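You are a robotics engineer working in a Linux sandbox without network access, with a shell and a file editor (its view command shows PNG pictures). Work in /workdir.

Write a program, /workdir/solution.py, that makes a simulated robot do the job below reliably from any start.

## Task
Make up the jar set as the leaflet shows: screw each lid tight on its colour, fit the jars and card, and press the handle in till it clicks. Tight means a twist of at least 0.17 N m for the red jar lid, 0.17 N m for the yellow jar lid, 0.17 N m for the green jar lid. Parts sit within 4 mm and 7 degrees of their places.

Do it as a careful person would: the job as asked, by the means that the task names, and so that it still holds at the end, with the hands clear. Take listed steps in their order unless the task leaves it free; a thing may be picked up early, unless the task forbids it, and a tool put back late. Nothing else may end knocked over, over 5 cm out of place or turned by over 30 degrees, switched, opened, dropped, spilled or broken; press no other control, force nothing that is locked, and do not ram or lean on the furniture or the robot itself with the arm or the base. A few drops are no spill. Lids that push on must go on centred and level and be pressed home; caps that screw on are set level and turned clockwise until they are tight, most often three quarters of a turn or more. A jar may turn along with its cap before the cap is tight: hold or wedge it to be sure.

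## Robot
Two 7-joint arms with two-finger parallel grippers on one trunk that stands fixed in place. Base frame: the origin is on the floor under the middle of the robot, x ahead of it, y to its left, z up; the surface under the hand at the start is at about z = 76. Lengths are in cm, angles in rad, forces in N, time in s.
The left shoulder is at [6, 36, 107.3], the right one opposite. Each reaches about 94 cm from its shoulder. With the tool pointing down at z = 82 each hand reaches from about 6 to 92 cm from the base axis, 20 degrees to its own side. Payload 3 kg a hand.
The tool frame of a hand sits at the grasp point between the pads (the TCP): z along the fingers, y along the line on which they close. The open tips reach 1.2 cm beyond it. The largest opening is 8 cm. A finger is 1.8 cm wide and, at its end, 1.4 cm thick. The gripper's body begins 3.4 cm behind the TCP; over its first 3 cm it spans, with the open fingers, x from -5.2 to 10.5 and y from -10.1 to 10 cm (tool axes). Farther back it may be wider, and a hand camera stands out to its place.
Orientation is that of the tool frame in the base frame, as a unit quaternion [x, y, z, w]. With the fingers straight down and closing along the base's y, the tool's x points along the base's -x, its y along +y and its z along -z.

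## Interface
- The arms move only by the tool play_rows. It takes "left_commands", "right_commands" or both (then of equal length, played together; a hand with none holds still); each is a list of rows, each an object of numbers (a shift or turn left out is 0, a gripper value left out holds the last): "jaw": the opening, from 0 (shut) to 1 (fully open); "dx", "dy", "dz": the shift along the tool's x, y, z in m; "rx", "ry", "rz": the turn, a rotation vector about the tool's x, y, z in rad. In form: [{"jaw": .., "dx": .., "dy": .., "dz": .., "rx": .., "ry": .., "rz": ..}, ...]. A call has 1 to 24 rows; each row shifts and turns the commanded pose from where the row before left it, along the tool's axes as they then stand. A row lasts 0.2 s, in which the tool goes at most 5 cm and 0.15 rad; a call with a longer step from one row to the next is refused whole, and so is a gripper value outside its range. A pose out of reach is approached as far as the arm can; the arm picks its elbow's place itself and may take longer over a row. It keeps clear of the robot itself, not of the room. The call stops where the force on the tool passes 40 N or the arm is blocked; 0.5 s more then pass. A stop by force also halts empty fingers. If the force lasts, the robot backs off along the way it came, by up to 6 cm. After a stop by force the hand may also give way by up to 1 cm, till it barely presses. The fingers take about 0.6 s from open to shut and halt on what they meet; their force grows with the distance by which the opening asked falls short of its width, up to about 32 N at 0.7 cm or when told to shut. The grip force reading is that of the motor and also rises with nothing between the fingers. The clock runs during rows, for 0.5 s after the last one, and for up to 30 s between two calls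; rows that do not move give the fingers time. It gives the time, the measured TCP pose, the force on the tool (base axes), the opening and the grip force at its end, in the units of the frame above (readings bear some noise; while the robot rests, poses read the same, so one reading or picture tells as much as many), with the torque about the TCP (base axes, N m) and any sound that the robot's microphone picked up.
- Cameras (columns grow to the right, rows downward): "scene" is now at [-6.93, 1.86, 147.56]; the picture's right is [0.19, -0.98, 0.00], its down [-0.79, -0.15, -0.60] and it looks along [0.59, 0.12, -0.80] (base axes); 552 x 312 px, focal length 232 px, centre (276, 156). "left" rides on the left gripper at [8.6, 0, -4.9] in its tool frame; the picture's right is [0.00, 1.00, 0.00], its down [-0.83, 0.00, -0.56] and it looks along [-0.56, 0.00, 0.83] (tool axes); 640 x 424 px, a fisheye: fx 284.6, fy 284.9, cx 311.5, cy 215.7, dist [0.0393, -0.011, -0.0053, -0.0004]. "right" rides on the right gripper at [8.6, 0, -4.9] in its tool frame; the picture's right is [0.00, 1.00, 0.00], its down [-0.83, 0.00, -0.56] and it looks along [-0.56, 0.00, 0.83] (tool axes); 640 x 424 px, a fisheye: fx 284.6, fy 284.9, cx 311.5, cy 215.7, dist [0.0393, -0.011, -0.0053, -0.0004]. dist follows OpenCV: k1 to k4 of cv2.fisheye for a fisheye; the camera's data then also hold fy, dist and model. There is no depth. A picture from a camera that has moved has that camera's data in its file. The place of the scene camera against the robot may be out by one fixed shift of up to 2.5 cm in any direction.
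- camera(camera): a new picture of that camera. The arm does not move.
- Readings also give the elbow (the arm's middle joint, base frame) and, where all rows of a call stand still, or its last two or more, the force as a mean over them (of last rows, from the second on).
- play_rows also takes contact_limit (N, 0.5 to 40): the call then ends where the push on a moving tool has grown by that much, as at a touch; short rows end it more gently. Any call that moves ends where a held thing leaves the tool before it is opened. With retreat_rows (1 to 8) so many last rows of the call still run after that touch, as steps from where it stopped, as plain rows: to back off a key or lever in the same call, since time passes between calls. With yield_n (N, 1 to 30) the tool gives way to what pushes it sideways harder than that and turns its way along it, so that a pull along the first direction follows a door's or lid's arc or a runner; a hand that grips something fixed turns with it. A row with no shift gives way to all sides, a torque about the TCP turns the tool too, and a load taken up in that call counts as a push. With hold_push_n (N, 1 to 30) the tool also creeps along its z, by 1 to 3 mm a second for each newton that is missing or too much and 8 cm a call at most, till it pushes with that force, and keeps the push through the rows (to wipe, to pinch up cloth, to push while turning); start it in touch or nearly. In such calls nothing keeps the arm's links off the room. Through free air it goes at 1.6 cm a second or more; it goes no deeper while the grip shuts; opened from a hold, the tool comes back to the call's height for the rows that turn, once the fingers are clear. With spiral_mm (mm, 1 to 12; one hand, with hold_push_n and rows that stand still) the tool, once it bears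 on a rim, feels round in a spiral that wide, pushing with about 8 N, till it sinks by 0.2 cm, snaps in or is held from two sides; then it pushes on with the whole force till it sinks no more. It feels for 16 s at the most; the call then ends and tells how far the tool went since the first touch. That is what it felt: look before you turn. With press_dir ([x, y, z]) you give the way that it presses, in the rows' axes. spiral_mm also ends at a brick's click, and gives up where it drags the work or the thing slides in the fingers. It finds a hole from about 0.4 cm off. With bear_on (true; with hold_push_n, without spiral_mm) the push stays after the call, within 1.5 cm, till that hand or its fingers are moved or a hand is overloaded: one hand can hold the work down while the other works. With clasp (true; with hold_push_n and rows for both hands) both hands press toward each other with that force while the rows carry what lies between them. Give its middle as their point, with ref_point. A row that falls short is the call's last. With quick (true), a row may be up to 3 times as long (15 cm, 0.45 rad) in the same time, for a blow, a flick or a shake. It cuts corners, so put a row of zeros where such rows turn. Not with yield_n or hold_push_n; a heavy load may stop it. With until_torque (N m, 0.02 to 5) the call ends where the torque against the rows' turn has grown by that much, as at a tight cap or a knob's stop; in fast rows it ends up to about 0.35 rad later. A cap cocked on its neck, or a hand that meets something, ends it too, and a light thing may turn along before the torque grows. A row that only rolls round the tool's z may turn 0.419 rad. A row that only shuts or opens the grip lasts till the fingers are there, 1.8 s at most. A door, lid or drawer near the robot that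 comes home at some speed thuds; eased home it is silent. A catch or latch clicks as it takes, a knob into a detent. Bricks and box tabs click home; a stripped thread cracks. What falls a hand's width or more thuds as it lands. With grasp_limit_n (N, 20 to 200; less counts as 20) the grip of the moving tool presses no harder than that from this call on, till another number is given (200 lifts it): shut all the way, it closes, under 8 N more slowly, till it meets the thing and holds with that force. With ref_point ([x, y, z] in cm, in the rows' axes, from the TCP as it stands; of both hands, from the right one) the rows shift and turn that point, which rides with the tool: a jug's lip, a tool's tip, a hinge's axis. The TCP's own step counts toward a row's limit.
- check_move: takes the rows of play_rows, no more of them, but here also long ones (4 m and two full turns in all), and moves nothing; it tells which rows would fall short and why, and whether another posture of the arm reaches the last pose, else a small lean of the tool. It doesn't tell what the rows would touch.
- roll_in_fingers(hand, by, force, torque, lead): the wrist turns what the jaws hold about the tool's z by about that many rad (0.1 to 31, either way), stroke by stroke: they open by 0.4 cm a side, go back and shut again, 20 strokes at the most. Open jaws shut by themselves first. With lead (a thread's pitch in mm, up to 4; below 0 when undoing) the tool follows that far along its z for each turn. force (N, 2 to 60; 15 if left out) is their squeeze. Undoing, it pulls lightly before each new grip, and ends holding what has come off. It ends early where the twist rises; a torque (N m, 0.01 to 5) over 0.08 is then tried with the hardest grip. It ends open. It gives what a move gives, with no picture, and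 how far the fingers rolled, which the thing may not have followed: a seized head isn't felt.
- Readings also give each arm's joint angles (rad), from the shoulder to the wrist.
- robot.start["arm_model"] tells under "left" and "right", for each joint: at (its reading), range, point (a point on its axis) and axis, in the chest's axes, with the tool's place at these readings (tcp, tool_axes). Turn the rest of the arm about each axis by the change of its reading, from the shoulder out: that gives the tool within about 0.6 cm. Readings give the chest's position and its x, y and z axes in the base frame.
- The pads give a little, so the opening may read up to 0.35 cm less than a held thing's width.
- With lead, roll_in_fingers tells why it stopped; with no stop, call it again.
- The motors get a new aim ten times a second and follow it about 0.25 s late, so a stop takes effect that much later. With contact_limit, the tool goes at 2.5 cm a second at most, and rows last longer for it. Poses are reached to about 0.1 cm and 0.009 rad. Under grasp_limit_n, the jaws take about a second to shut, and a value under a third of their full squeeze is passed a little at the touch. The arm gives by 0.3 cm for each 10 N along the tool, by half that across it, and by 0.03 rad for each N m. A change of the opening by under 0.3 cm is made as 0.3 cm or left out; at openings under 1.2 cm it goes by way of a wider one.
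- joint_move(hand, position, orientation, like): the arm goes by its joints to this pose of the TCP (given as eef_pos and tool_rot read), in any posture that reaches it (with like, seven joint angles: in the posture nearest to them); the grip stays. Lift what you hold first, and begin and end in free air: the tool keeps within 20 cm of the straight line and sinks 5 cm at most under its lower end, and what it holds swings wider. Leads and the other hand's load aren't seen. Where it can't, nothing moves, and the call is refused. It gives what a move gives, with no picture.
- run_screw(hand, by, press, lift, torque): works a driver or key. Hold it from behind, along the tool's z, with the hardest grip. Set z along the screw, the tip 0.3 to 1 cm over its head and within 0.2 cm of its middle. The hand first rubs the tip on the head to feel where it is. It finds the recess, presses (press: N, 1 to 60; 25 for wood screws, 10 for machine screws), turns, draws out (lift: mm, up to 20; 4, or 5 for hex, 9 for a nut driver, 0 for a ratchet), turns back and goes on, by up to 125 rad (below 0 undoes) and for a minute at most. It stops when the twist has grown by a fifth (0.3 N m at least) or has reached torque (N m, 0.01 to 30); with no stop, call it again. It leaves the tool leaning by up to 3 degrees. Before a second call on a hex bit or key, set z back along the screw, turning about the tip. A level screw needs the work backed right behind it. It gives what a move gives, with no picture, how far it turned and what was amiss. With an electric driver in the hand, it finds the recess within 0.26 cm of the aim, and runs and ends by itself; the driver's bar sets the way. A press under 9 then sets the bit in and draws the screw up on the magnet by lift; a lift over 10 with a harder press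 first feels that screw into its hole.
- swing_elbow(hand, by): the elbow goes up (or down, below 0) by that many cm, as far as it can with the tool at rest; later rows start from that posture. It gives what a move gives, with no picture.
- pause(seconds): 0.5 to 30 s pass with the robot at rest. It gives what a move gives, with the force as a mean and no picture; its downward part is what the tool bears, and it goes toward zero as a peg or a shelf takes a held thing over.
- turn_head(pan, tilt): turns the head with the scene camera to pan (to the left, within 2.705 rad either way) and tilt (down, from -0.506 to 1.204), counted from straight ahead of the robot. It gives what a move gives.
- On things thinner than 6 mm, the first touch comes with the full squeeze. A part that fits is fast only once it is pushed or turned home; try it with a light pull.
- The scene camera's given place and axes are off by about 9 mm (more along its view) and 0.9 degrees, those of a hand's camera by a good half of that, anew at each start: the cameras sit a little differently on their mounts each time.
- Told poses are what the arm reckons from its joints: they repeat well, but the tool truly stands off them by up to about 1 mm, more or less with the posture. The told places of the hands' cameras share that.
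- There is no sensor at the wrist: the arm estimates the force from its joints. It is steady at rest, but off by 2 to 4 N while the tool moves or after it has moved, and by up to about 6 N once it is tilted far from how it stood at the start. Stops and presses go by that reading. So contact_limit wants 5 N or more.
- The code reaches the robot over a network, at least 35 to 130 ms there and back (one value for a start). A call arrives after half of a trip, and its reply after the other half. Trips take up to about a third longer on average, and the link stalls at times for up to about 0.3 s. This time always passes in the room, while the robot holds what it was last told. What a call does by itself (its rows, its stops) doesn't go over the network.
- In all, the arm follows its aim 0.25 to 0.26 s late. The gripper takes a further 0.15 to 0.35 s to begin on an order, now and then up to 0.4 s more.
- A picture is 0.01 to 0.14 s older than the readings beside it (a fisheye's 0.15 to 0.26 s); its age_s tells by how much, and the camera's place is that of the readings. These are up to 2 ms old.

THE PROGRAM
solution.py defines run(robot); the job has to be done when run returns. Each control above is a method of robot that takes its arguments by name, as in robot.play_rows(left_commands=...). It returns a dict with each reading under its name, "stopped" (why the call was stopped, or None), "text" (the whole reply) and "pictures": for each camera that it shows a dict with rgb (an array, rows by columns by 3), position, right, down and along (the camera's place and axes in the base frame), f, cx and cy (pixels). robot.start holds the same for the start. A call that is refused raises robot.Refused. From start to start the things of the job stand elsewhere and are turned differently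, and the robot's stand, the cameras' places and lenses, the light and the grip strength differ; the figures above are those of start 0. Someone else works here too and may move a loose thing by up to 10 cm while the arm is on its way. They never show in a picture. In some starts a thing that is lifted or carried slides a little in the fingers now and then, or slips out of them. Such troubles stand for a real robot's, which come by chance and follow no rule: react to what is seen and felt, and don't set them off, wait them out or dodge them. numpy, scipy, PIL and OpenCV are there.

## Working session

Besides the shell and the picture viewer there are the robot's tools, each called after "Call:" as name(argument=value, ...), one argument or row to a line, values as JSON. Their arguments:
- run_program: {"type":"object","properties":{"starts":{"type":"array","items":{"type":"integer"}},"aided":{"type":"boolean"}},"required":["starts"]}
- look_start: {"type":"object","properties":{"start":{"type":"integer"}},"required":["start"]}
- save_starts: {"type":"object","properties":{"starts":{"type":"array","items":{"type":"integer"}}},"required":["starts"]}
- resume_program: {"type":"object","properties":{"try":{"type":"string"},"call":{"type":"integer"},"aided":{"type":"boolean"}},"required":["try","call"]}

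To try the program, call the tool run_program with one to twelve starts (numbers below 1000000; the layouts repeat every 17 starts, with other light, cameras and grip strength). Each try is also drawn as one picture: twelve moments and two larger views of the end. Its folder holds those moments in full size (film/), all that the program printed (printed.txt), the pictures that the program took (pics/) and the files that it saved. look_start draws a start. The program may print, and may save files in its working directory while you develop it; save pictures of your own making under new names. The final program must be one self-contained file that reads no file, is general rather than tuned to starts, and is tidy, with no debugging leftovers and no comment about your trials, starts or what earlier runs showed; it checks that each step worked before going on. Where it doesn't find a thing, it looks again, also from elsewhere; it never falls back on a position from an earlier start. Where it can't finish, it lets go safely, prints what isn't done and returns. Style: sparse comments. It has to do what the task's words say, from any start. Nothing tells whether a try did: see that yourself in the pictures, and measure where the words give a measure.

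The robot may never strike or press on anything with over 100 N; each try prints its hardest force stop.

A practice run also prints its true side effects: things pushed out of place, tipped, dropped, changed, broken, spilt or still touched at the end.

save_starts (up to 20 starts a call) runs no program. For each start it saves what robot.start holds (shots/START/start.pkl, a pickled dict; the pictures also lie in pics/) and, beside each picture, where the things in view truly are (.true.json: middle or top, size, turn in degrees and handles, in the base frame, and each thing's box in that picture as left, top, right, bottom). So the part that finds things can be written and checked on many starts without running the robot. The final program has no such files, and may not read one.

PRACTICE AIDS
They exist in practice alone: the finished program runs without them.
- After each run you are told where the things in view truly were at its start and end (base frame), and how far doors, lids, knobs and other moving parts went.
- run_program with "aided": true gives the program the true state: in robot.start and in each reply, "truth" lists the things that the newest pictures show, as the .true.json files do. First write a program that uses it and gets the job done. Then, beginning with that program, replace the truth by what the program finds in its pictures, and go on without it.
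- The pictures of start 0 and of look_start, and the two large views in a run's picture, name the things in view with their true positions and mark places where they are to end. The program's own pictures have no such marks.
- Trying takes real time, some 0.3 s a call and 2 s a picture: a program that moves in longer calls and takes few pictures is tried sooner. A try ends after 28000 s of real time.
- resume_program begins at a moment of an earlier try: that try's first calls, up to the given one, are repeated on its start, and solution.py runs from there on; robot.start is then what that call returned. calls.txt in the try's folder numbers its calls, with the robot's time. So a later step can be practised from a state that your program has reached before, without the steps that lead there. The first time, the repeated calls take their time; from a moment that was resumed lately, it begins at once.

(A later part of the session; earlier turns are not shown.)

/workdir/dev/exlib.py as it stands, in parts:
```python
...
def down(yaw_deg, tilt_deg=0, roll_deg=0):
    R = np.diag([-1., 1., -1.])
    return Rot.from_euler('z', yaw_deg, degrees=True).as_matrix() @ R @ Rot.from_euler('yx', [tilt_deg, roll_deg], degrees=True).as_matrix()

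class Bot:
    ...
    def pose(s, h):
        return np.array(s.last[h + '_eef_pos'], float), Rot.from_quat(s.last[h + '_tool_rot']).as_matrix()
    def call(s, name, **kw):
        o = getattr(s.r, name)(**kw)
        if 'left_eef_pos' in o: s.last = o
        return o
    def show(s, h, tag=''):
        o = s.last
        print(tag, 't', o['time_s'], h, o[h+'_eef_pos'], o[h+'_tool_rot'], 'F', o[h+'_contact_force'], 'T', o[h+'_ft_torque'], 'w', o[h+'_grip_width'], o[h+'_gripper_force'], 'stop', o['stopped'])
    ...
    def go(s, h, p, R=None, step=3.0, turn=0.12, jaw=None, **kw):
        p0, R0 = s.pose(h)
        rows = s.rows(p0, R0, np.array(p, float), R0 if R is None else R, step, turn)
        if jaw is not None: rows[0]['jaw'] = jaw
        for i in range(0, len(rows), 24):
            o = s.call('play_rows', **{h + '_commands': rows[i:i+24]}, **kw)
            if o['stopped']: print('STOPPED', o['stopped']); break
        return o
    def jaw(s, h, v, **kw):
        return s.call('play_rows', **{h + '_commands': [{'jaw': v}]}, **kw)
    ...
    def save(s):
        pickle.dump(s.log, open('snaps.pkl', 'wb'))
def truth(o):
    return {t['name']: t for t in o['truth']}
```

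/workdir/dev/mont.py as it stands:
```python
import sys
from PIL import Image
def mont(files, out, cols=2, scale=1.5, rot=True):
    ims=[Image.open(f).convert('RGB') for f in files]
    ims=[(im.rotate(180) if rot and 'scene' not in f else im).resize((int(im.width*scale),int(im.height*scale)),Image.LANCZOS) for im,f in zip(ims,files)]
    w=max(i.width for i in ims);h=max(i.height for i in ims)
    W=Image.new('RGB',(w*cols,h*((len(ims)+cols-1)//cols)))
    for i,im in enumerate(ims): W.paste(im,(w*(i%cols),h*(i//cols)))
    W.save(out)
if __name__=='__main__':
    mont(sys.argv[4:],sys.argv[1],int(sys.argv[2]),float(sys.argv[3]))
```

View /workdir/tmp/a.png

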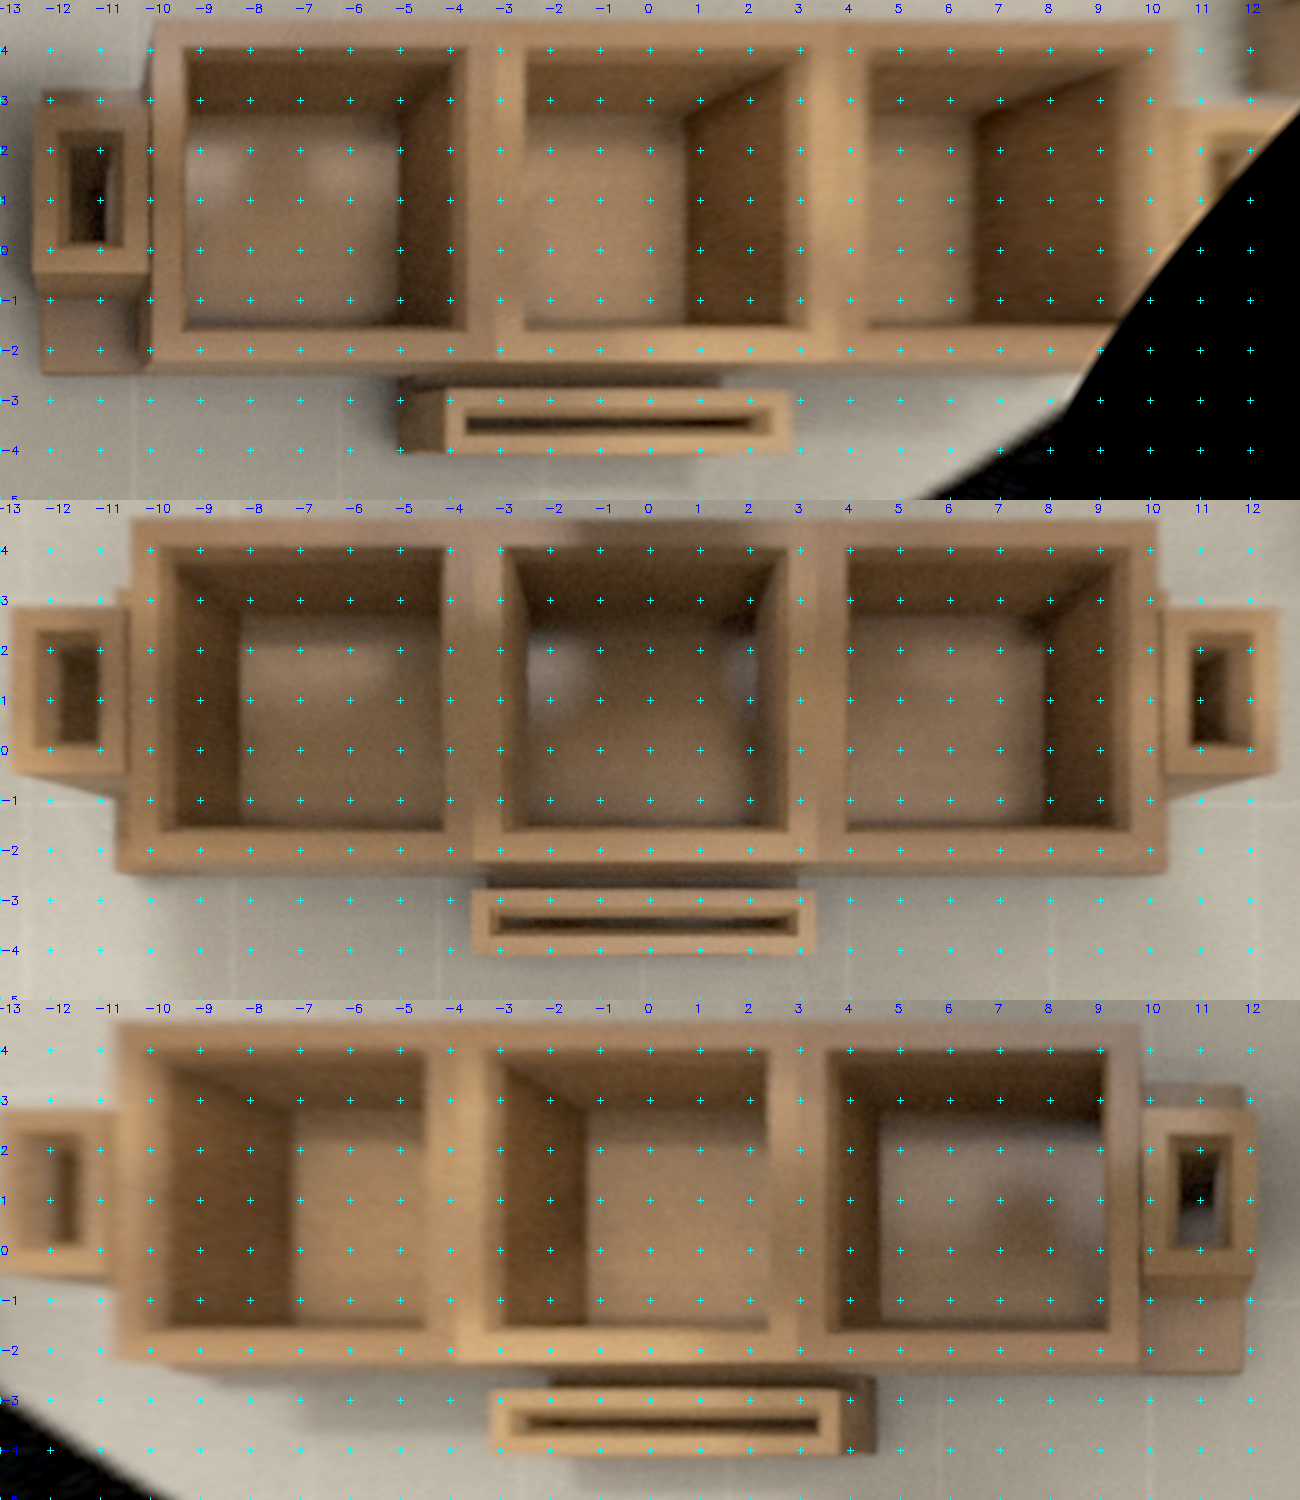

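```bash
cd /workdir; cat > dev/ex3.py <<'EOF'
def run(robot):
    b = Bot(robot)
    T = truth(robot.start)
    def tr(*names):
        o = b.call('camera', camera='scene'); t = truth(o)
        for n in names: print('   TRUE', n, {k: v for k, v in t.get(n, {}).items() if k not in ('name', 'box', 'size')})
    def snap(tag): b.call('pause', seconds=0.5); b.snap('left', tag)
    b.go('right', [35, -45, 110], down(0))
    cx, cy, _ = T['wooden jar carrier']['centre']
    px, py = cx + 1.0, cy + 0.05
    jx, jy, _ = T['red sweet jar']['centre']
    b.go('left', [jx, jy, 90], down(73), step=4); b.go('left', [jx, jy, 90], down(73))
    b.go('left', [jx, jy, 81.9], down(73), step=1.5); snap('pre'); b.show('left')
    o = b.jaw('left', 0.0); b.show('left', 'grip'); snap('held')
    b.go('left', [jx, jy, 87], step=1.5); b.show('left'); snap('lift')
    b.go('left', [px, py + 6.55, 86], down(90)); b.go('left', [px, py + 6.55, 86], down(90)); snap('hover'); b.show('left'); tr('red sweet jar')
    o = b.go('left', [px, py + 6.55, 82], down(90), step=0.4, contact_limit=8); b.show('left', 'ins'); tr('red sweet jar', 'wooden jar carrier'); snap('in')
    b.jaw('left', 0.9); b.go('left', [px, py + 6.55, 91], down(90)); tr('red sweet jar', 'wooden jar carrier'); snap('after')
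    lx, ly, _ = T['yellow jar lid']['centre']
    lx, ly, _ = T['red jar lid']['centre']
    b.go('left', [lx, ly, 97], down(-90), jaw=1.0, step=4); b.go('left', [lx, ly, 86], down(-90)); snap('lid')
    b.go('left', [lx, ly, 78.4], down(-90), step=1.5); b.jaw('left', 0.0); b.show('left', 'lid grip'); snap('lidheld')
    b.go('left', [lx, ly, 92], down(-90)); b.go('left', [px, py + 6.55, 92], down(135), step=4); b.go('left', [px, py + 6.55, 87.5], down(135)); snap('lidhover'); tr('red jar lid', 'red sweet jar'); b.show('left')
    b.go('left', [px, py + 6.55, 84], down(135), step=0.3, contact_limit=6); b.show('left', 'lid on'); snap('lidon'); tr('red jar lid', 'red sweet jar')
    for k in range(7):
        for j in range(3):
            o = b.call('play_rows', left_commands=[dict(rz=0.1)] * 5, hold_push_n=6, until_torque=0.3); b.show('left', 'turn')
            if o['stopped']: break
        tr('red jar lid', 'red sweet jar', 'wooden jar carrier')
        if o['stopped']: print(o['text']); break
        b.jaw('left', 0.75); p = b.pose('left')[0]
        b.go('left', p, down(135)); b.jaw('left', 0.0); b.show('left', 'regrip')
    b.jaw('left', 0.8); b.go('left', b.pose('left')[0] + [0, 0, 8]); snap('end'); tr('red jar lid', 'red sweet jar', 'wooden jar carrier')
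    b.save()
EOF
cat dev/exlib.py dev/ex3.py > solution.py
```

```text
(no output)
```

Call:
run_program(
  starts=[0],
  aided=true,
)

```text
start 0: the program ran to its end; ended at 83 s after 66 calls; force stops 0; side effects: jar lid red is still touched; picture: runs/005_start0/film.png
truly, at the start (base frame, cm): wooden jar carrier middle [53.3, 7.9, 78.4], turned -90.0 degrees; red sweet jar middle [52.3, 28.0, 80.5], turned -107.0 degrees; yellow sweet jar middle [42.7, 1.1, 80.5], turned 119.0 degrees; green sweet jar middle [36.5, 39.6, 80.5], turned -97.0 degrees; whale card middle [59.8, -13.1, 79.7], turned -90.0 degrees; red jar lid middle [52.0, -12.6, 77.7], turned 91.0 degrees; yellow jar lid middle [41.6, 9.5, 77.7], turned 118.0 degrees; green jar lid middle [34.5, -5.5, 77.4], turned 179.0 degrees; carrying handle middle [51.3, -24.6, 83.8], turned 0.0 degrees; gift with a red bow middle [76.0, 35.7, 85.9], turned -89.0 degrees; handle holder middle [51.3, -24.6, 77.9], turned 0.0 degrees; slotted block middle [59.8, -13.1, 77.7], turned -90.0 degrees; beige work board middle [50.3, 7.9, 76.4], turned -90.0 degrees; leaflet middle [76.5, -0.9, 89.3], turned -89.0 degrees; maroon gift middle [76.1, 35.9, 79.2], turned -91.0 degrees
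truly, at the end (base frame, cm): wooden jar carrier middle [53.3, 7.9, 78.4], turned -90.0 degrees; red sweet jar middle [52.6, 27.9, 80.5], turned -107.0 degrees; yellow sweet jar middle [42.7, 1.1, 80.5], turned 119.0 degrees; green sweet jar middle [36.5, 39.6, 80.5], turned -97.0 degrees; whale card middle [59.8, -13.1, 79.7], turned -90.0 degrees; red jar lid middle [54.2, 14.5, 86.6], turned 93.0 degrees; yellow jar lid middle [41.6, 9.5, 77.7], turned 118.0 degrees; green jar lid middle [34.5, -5.5, 77.4], turned 179.0 degrees; carrying handle middle [51.3, -24.6, 83.8], turned 0.0 degrees; beige work board middle [50.3, 7.9, 76.4], turned -90.0 degrees; leaflet middle [76.5, -0.9, 89.3], turned -89.0 degrees; slotted block middle [59.8, -13.1, 77.7], turned -90.0 degrees; gift with a red bow middle [76.0, 35.7, 85.9], turned -89.0 degrees; maroon gift middle [76.1, 35.9, 79.2], turned -91.0 degrees; handle holder middle [51.3, -24.6, 77.9], turned 0.0 degrees
54.26, 14.54, 81.22] [-0.641, 0.767, 0.002, -0.003] F [0.3, -0.3, 3.0] T [0.08, 0.11, 0.06] w 0.0 24.3 stop None
turn t 67.1 left [54.27, 14.47, 81.17] [-0.641, 0.767, 0.002, -0.003] F [-0.4, 0.0, 1.8] T [0.13, 0.0, -0.01] w 0.0 24.3 stop None
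   TRUE red jar lid {'centre': [54.2, 14.5, 78.5], 'yaw': 92.0, 'tilt': 180, 'foot_top_z': [77.7, 79.3]}
   TRUE red sweet jar {'centre': [52.6, 27.9, 80.5], 'yaw': -107.0, 'tilt': 0, 'foot_top_z': [76.9, 84.2]}
   TRUE wooden jar carrier {'centre': [53.3, 7.9, 78.4], 'yaw': -90.0, 'tilt': 0, 'foot_top_z': [76.9, 79.9]}
regrip t 72.4 left [54.28, 14.5, 81.18] [0.924, -0.383, 0.0, 0.0] F [0.6, -0.3, 1.3] T [0.1, -0.03, -0.21] w 0.0 23.6 stop None
turn t 74.6 left [54.25, 14.49, 80.32] [0.807, -0.59, 0.0, 0.001] F [-0.2, -0.8, 1.0] T [0.14, -0.04, -0.12] w 0.0 22.8 stop stopped in row 5 (left hand): the torque grew by the amount asked; the commanded pose is now the measured one
   TRUE red jar lid {'centre': [54.3, 14.5, 78.5], 'yaw': 92.0, 'tilt': 180, 'foot_top_z': [77.7, 79.3]}
   TRUE red sweet jar {'centre': [52.6, 27.9, 80.5], 'yaw': -107.0, 'tilt': 0, 'foot_top_z': [76.9, 84.2]}
   TRUE wooden jar carrier {'centre': [53.4, 7.9, 78.4], 'yaw': -90.0, 'tilt': 0, 'foot_top_z': [76.9, 79.9]}
time_s: 74.6
left_eef_pos: [54.25, 14.49, 80.32]
left_tool_rot: [0.807, -0.59, 0.0, 0.001]
left_contact_force: [-0.2, -0.8, 1.0]
left_ft_torque: [0.14, -0.04, -0.12]
left_grip_width: 0.0
left_gripper_force: 22.8
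left_joint angles: [-0.897, 1.419, 1.37, 2.166, -1.553, 1.321, -3.154]
left_elbow: [31.98, 55.62, 110.4]
right_eef_pos: [34.98, -45.06, 109.93]
right_tool_rot: [0.0, 1.0, 0.0, 0.0]
right_contact_force: [0.1, 0.5, 1.4]
right_ft_torque: [0.04, 0.07, 0.03]
right_grip_width: 8.01
right_gripper_force: 0.1
right_joint angles: [-0.075, -0.836, -0.192, 2.709, -0.15, 1.262, -0.159]
right_elbow: [-12.1, -36.2, 134.51]
left joints allow a turn about the tool's z of: [0.349, -5.236]
chest position: [0.0, 0.0, 107.3]
chest axes: [[1.0, 0.0, 0.0], [0.0, 1.0, 0.0], [0.0, 0.0, 1.0]]
head pan, tilt: [0.194, 0.929]
stopped in row 5 (left hand): the torque grew by the amount asked; the commanded pose is now the measured one
   TRUE red jar lid {'centre': [54.2, 14.5, 86.6], 'yaw': 93.0, 'tilt': 180, 'foot_top_z': [85.8, 87.4]}
   TRUE red sweet jar {'centre': [52.6, 27.9, 80.5], 'yaw': -107.0, 'tilt': 0, 'foot_top_z': [76.9, 84.2]}
   TRUE wooden jar carrier {'centre': [53.3, 7.9, 78.4], 'yaw': -90.0, 'tilt': 0, 'foot_top_z': [76.9, 79.9]}
```

```bash
cd /workdir; head -30 runs/005_start0/printed.txt | cut -c1-260; F=($(ls runs/005_start0/pics/*left.png)); python3 dev/mont.py tmp/a.png 3 1 ${F[@]:1:9}
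```

```text
 t 9.0 left [52.35, 27.97, 81.89] [-0.595, 0.804, -0.001, 0.002] F [0.9, -0.2, 1.4] T [0.13, 0.13, 0.14] w 8.01 0.1 stop None
grip t 10.8 left [52.35, 27.97, 81.89] [-0.595, 0.804, -0.001, 0.002] F [0.5, -0.2, 1.9] T [0.1, 0.14, 0.13] w 5.07 32.1 stop None
STOPPED stopped in row 4 (left hand): the held thing left the tool; the commanded pose is now the measured one
 t 13.6 left [52.33, 28.0, 86.96] [-0.595, 0.804, -0.002, 0.002] F [0.6, 0.4, 1.1] T [-0.03, 0.16, 0.01] w 4.05 0.1 stop stopped in row 4 (left hand): the held thing left the tool; the commanded pose is now the measured one
 t 18.2 left [54.26, 14.55, 85.96] [-0.707, 0.707, -0.001, -0.001] F [0.4, -1.5, 2.4] T [0.27, 0.14, -0.27] w 0.0 20.2 stop None
   TRUE red sweet jar {'centre': [52.6, 27.9, 80.5], 'yaw': -107.0, 'tilt': 0, 'foot_top_z': [76.9, 84.2]}
ins t 21.0 left [54.35, 14.58, 82.0] [0.707, -0.707, -0.003, -0.001] F [-1.1, -0.7, 1.7] T [0.21, -0.07, 0.05] w 0.0 20.5 stop None
   TRUE red sweet jar {'centre': [52.6, 27.9, 80.5], 'yaw': -107.0, 'tilt': 0, 'foot_top_z': [76.9, 84.2]}
   TRUE wooden jar carrier {'centre': [53.3, 7.9, 78.4], 'yaw': -90.0, 'tilt': 0, 'foot_top_z': [76.9, 79.9]}
   TRUE red sweet jar {'centre': [52.6, 27.9, 80.5], 'yaw': -107.0, 'tilt': 0, 'foot_top_z': [76.9, 84.2]}
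   TRUE wooden jar carrier {'centre': [53.3, 7.9, 78.4], 'yaw': -90.0, 'tilt': 0, 'foot_top_z': [76.9, 79.9]}
lid grip t 38.9 left [52.1, -12.69, 78.57] [0.706, 0.708, 0.003, 0.007] F [1.2, -0.2, 3.9] T [-0.01, -0.13, -0.03] w 4.92 32.6 stop None
   TRUE red jar lid {'centre': [54.3, 14.4, 86.5], 'yaw': -45.0, 'tilt': 0, 'foot_top_z': [85.7, 87.3]}
   TRUE red sweet jar {'centre': [52.6, 27.9, 80.5], 'yaw': -107.0, 'tilt': 0, 'foot_top_z': [76.9, 84.2]}
 t 48.3 left [54.27, 14.49, 87.5] [0.923, -0.385, 0.0, -0.001] F [-1.3, -0.6, 0.8] T [0.09, -0.2, -0.21] w 4.92 31.6 stop None
lid on t 51.5 left [54.28, 14.48, 84.06] [0.925, -0.381, 0.0, -0.001] F [-0.2, -1.2, 0.0] T [0.23, -0.07, -0.07] w 4.89 31.6 stop None
   TRUE red jar lid {'centre': [54.3, 14.4, 82.8], 'yaw': -45.0, 'tilt': 0, 'foot_top_z': [82.0, 83.7]}
   TRUE red sweet jar {'centre': [52.6, 27.9, 80.5], 'yaw': -107.0, 'tilt': 0, 'foot_top_z': [76.9, 84.2]}
turn t 55.2 left [54.3, 14.49, 82.99] [0.801, -0.598, -0.003, 0.001] F [0.0, -0.6, 2.3] T [0.16, 0.17, -0.05] w 4.89 32.0 stop None
turn t 56.8 left [54.38, 14.54, 82.6] [-0.643, 0.766, 0.0, 0.004] F [0.1, -0.5, 2.8] T [0.14, 0.15, 0.04] w 4.89 31.3 stop None
turn t 57.7 left [54.31, 14.55, 82.52] [-0.643, 0.766, 0.0, 0.002] F [0.8, -0.4, 2.0] T [0.25, 0.05, -0.07] w 4.89 30.8 stop None
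   TRUE red jar lid {'centre': [54.2, 14.4, 81.4], 'yaw': -100.0, 'tilt': 0, 'foot_top_z': [80.6, 82.2]}
   TRUE red sweet jar {'centre': [52.6, 27.9, 80.5], 'yaw': -107.0, 'tilt': 0, 'foot_top_z': [76.9, 84.2]}
   TRUE wooden jar carrier {'centre': [53.3, 7.9, 78.4], 'yaw': -90.0, 'tilt': 0, 'foot_top_z': [76.9, 79.9]}
regrip t 62.7 left [54.32, 14.51, 82.54] [0.924, -0.383, -0.002, 0.002] F [0.9, -0.8, -0.2] T [0.22, 0.07, -0.12] w 0.0 23.9 stop None
turn t 64.7 left [54.31, 14.52, 81.62] [0.801, -0.599, -0.002, 0.003] F [-0.8, 0.1, 1.8] T [0.09, -0.05, -0.01] w 0.0 24.0 stop None
turn t 66.3 left [54.26, 14.54, 81.22] [-0.641, 0.767, 0.002, -0.003] F [0.3, -0.3, 3.0] T [0.08, 0.11, 0.06] w 0.0 24.3 stop None
turn t 67.1 left [54.27, 14.47, 81.17] [-0.641, 0.767, 0.002, -0.003] F [-0.4, 0.0, 1.8] T [0.13, 0.0, -0.01] w 0.0 24.3 stop None
   TRUE red jar lid {'centre': [54.2, 14.5, 78.5], 'yaw': 92.0, 'tilt': 180, 'foot_top_z': [77.7, 79.3]}
   TRUE red sweet jar {'centre': [52.6, 27.9, 80.5], 'yaw': -107.0, 'tilt': 0, 'foot_top_z': [76.9, 84.2]}
```

View /workdir/tmp/a.png

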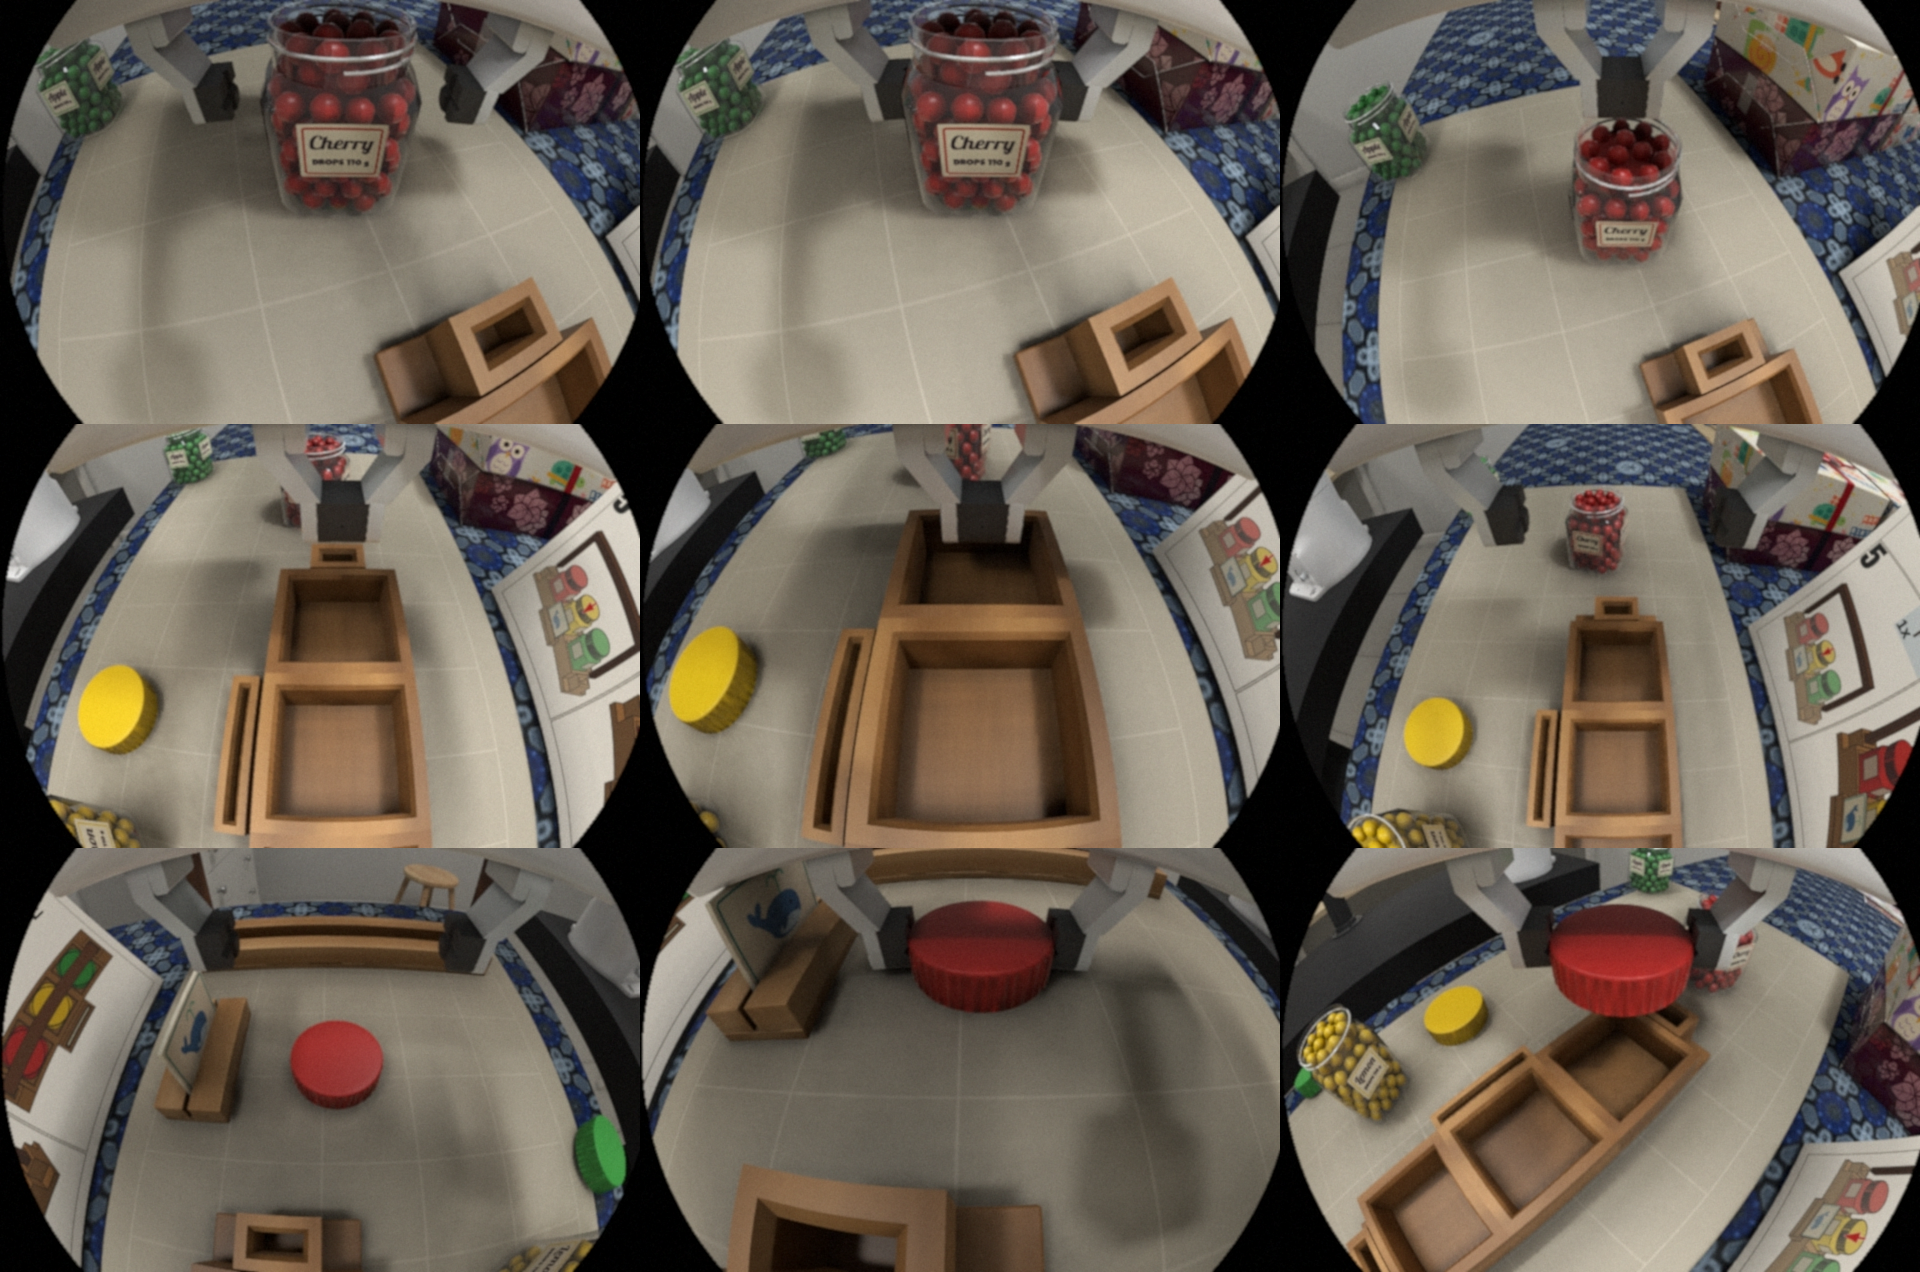

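```bash
cd /workdir; cat > dev/ex3.py <<'EOF'
def run(robot):
    b = Bot(robot)
    T = truth(robot.start)
    def tr(*names):
        o = b.call('camera', camera='left'); t = truth(o); T.update(t)
        for n in names: print('   TRUE', n, {k: v for k, v in t.get(n, {}).items() if k not in ('name', 'box', 'size')})
    def snap(tag): b.call('pause', seconds=0.5); b.snap('left', tag)
    b.go('right', [35, -45, 110], down(0))
    cx, cy, _ = T['wooden jar carrier']['centre']
    px, py = cx + 1.0, cy + 0.05
    for k in range(3):
        jx, jy, _ = T['red sweet jar']['centre']; yaw = T['red sweet jar']['yaw'] + 180
        b.go('left', [jx, jy, 90], down(yaw), step=4, jaw=1.0); b.go('left', [jx, jy, 90], down(yaw))
        b.go('left', [jx, jy, 81.9], down(yaw), step=1.5); b.show('left')
        o = b.jaw('left', 0.0); b.show('left', 'grip')
        o = b.go('left', [jx, jy, 87], step=1.5); b.show('left'); tr('red sweet jar')
        if not o['stopped']: break
    b.go('left', [px, py + 6.55, 86], down(90)); b.go('left', [px, py + 6.55, 86], down(90)); snap('hover'); b.show('left'); tr('red sweet jar')
    o = b.go('left', [px, py + 6.55, 82], down(90), step=0.4, contact_limit=8); b.show('left', 'ins'); tr('red sweet jar', 'wooden jar carrier'); snap('in')
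    b.jaw('left', 0.9); b.go('left', [px, py + 6.55, 91], down(90)); tr('red sweet jar', 'wooden jar carrier'); snap('after')
    for k in range(3):
        lx, ly, _ = T['red jar lid']['centre']
        b.go('left', [lx, ly, 97], down(-90), jaw=1.0, step=4); b.go('left', [lx, ly, 86], down(-90))
        b.go('left', [lx, ly, 78.4], down(-90), step=1.5); b.jaw('left', 0.0); b.show('left', 'lid grip')
        o = b.go('left', [lx, ly, 92], down(-90)); tr('red jar lid')
        if not o['stopped']: break
    b.go('left', [px, py + 6.55, 92], down(-45), step=4); b.go('left', [px, py + 6.55, 87.5], down(-45)); snap('lidhover'); tr('red jar lid', 'red sweet jar'); b.show('left')
    b.go('left', [px, py + 6.55, 84], down(-45), step=0.3, contact_limit=6); b.show('left', 'lid on'); snap('lidon'); tr('red jar lid', 'red sweet jar')
    for k in range(7):
        for j in range(6):
            o = b.call('play_rows', left_commands=[dict(rz=0.0873)] * 3, hold_push_n=6); b.show('left', 'turn')
            if o['stopped'] or 'sound' in o['text']: print(o['text'])
        tr('red jar lid', 'red sweet jar', 'wooden jar carrier')
        b.jaw('left', 0.75); p = b.pose('left')[0]
        b.go('left', p, down(-45)); b.jaw('left', 0.0); b.show('left', 'regrip')
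    b.jaw('left', 0.8); b.go('left', b.pose('left')[0] + [0, 0, 8]); snap('end'); tr('red jar lid', 'red sweet jar', 'wooden jar carrier')
    b.save()
EOF
cat dev/exlib.py dev/ex3.py > solution.py
```

```text
(no output)
```

Call:
run_program(
  starts=[0],
  aided=true,
)

```text
start 0: the program ran to its end; ended at 145 s after 112 calls; force stops 0; side effects: jar yellow on the floor; picture: runs/006_start0/film.png
truly, at the start (base frame, cm): wooden jar carrier middle [53.3, 7.9, 78.4], turned -90.0 degrees; red sweet jar middle [52.3, 28.0, 80.5], turned -107.0 degrees; yellow sweet jar middle [42.7, 1.1, 80.5], turned 119.0 degrees; green sweet jar middle [36.5, 39.6, 80.5], turned -97.0 degrees; whale card middle [59.8, -13.1, 79.7], turned -90.0 degrees; red jar lid middle [52.0, -12.6, 77.7], turned 91.0 degrees; yellow jar lid middle [41.6, 9.5, 77.7], turned 118.0 degrees; green jar lid middle [34.5, -5.5, 77.4], turned 179.0 degrees; carrying handle middle [51.3, -24.6, 83.8], turned 0.0 degrees; gift with a red bow middle [76.0, 35.7, 85.9], turned -89.0 degrees; handle holder middle [51.3, -24.6, 77.9], turned 0.0 degrees; slotted block middle [59.8, -13.1, 77.7], turned -90.0 degrees; beige work board middle [50.3, 7.9, 76.4], turned -90.0 degrees; leaflet middle [76.5, -0.9, 89.3], turned -89.0 degrees; maroon gift middle [76.1, 35.9, 79.2], turned -91.0 degrees
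truly, at the end (base frame, cm): wooden jar carrier middle [56.4, 20.9, 78.4], turned 79.0 degrees; red sweet jar middle [54.2, 14.6, 81.3], turned 74.0 degrees; yellow sweet jar middle [36.7, 10.6, 2.5], turned -91.0 degrees; green sweet jar middle [36.5, 39.6, 80.5], turned -97.0 degrees; whale card middle [59.8, -13.1, 79.7], turned -90.0 degrees; red jar lid middle [54.2, 14.6, 84.6], turned -127.0 degrees; yellow jar lid middle [41.6, 32.1, 77.7], turned 171.0 degrees; green jar lid middle [34.5, -5.5, 77.4], turned 178.0 degrees; carrying handle middle [51.3, -24.6, 83.8], turned 0.0 degrees; beige work board middle [50.3, 7.9, 76.4], turned -90.0 degrees; leaflet middle [76.5, -0.9, 89.3], turned -89.0 degrees; gift with a red bow middle [76.0, 35.7, 85.9], turned -89.0 degrees; slotted block middle [59.8, -13.1, 77.7], turned -90.0 degrees; maroon gift middle [76.1, 35.9, 79.2], turned -91.0 degrees; handle holder middle [51.3, -24.6, 77.9], turned 0.0 degrees
75] [0.702, 0.712, -0.001, 0.003] F [0.8, -0.2, 3.9] T [0.24, 0.16, 0.19] w 5.01 31.6 stop None
turn t 118.4 left [54.27, 14.53, 84.74] [0.789, 0.614, -0.001, 0.002] F [0.0, 0.4, 7.8] T [0.3, -0.04, 0.25] w 5.01 31.9 stop None
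turn t 119.5 left [54.27, 14.56, 84.74] [0.862, 0.507, -0.001, 0.002] F [0.3, -0.2, 5.4] T [0.21, 0.03, 0.24] w 5.01 31.8 stop None
turn t 120.7 left [54.29, 14.51, 84.74] [0.921, 0.389, -0.001, 0.001] F [1.1, 0.3, 7.2] T [0.2, -0.01, 0.06] w 5.01 31.8 stop None
   TRUE red jar lid {'centre': [54.3, 14.6, 84.6], 'yaw': -37.0, 'tilt': 0, 'foot_top_z': [83.8, 85.4]}
   TRUE red sweet jar {'centre': [54.3, 14.6, 81.3], 'yaw': 160.0, 'tilt': 0, 'foot_top_z': [77.7, 85.0]}
   TRUE wooden jar carrier {'centre': [48.1, 17.1, 78.4], 'yaw': 166.0, 'tilt': 0, 'foot_top_z': [76.9, 79.9]}
regrip t 127.6 left [54.32, 14.54, 84.81] [0.387, 0.922, 0.0, 0.003] F [-1.6, -0.7, 6.7] T [0.18, 0.18, -0.16] w 4.98 32.1 stop None
turn t 128.8 left [54.35, 14.51, 84.81] [0.501, 0.866, 0.0, 0.003] F [-0.7, -0.1, 7.0] T [0.06, -0.18, 0.11] w 4.98 31.6 stop None
turn t 130.0 left [54.34, 14.55, 84.8] [0.608, 0.794, -0.001, 0.003] F [1.9, -0.3, 6.2] T [0.23, 0.14, 0.29] w 4.98 32.0 stop None
turn t 131.2 left [54.36, 14.51, 84.8] [0.707, 0.707, -0.001, 0.002] F [-1.5, 1.0, 7.6] T [0.06, -0.02, 0.29] w 4.98 31.6 stop None
turn t 132.4 left [54.33, 14.52, 84.8] [0.793, 0.609, -0.001, 0.002] F [0.2, 1.0, 5.5] T [-0.04, -0.01, 0.12] w 4.98 31.8 stop None
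turn t 133.6 left [54.32, 14.56, 84.8] [0.867, 0.498, -0.001, 0.002] F [2.4, 0.1, 5.1] T [0.13, 0.25, 0.22] w 4.98 32.2 stop None
turn t 134.8 left [54.27, 14.57, 84.8] [0.925, 0.38, -0.002, 0.001] F [0.3, -1.7, 4.7] T [0.29, 0.21, 0.06] w 4.98 32.3 stop None
   TRUE red jar lid {'centre': [54.3, 14.6, 84.6], 'yaw': -128.0, 'tilt': 0, 'foot_top_z': [83.8, 85.4]}
   TRUE red sweet jar {'centre': [54.3, 14.6, 81.3], 'yaw': 73.0, 'tilt': 0, 'foot_top_z': [77.7, 85.0]}
   TRUE wooden jar carrier {'centre': [56.5, 20.9, 78.4], 'yaw': 79.0, 'tilt': 0, 'foot_top_z': [76.9, 79.9]}
regrip t 141.2 left [54.32, 14.55, 84.81] [0.38, 0.925, 0.0, 0.001] F [1.1, 0.6, 2.9] T [0.11, 0.16, -0.03] w 5.01 32.1 stop None
   TRUE red jar lid {'centre': [54.2, 14.6, 84.6], 'yaw': -127.0, 'tilt': 0, 'foot_top_z': [83.8, 85.4]}
   TRUE red sweet jar {'centre': [54.2, 14.6, 81.3], 'yaw': 74.0, 'tilt': 0, 'foot_top_z': [77.7, 85.0]}
   TRUE wooden jar carrier {'centre': [56.4, 20.9, 78.4], 'yaw': 79.0, 'tilt': 0, 'foot_top_z': [76.9, 79.9]}
```

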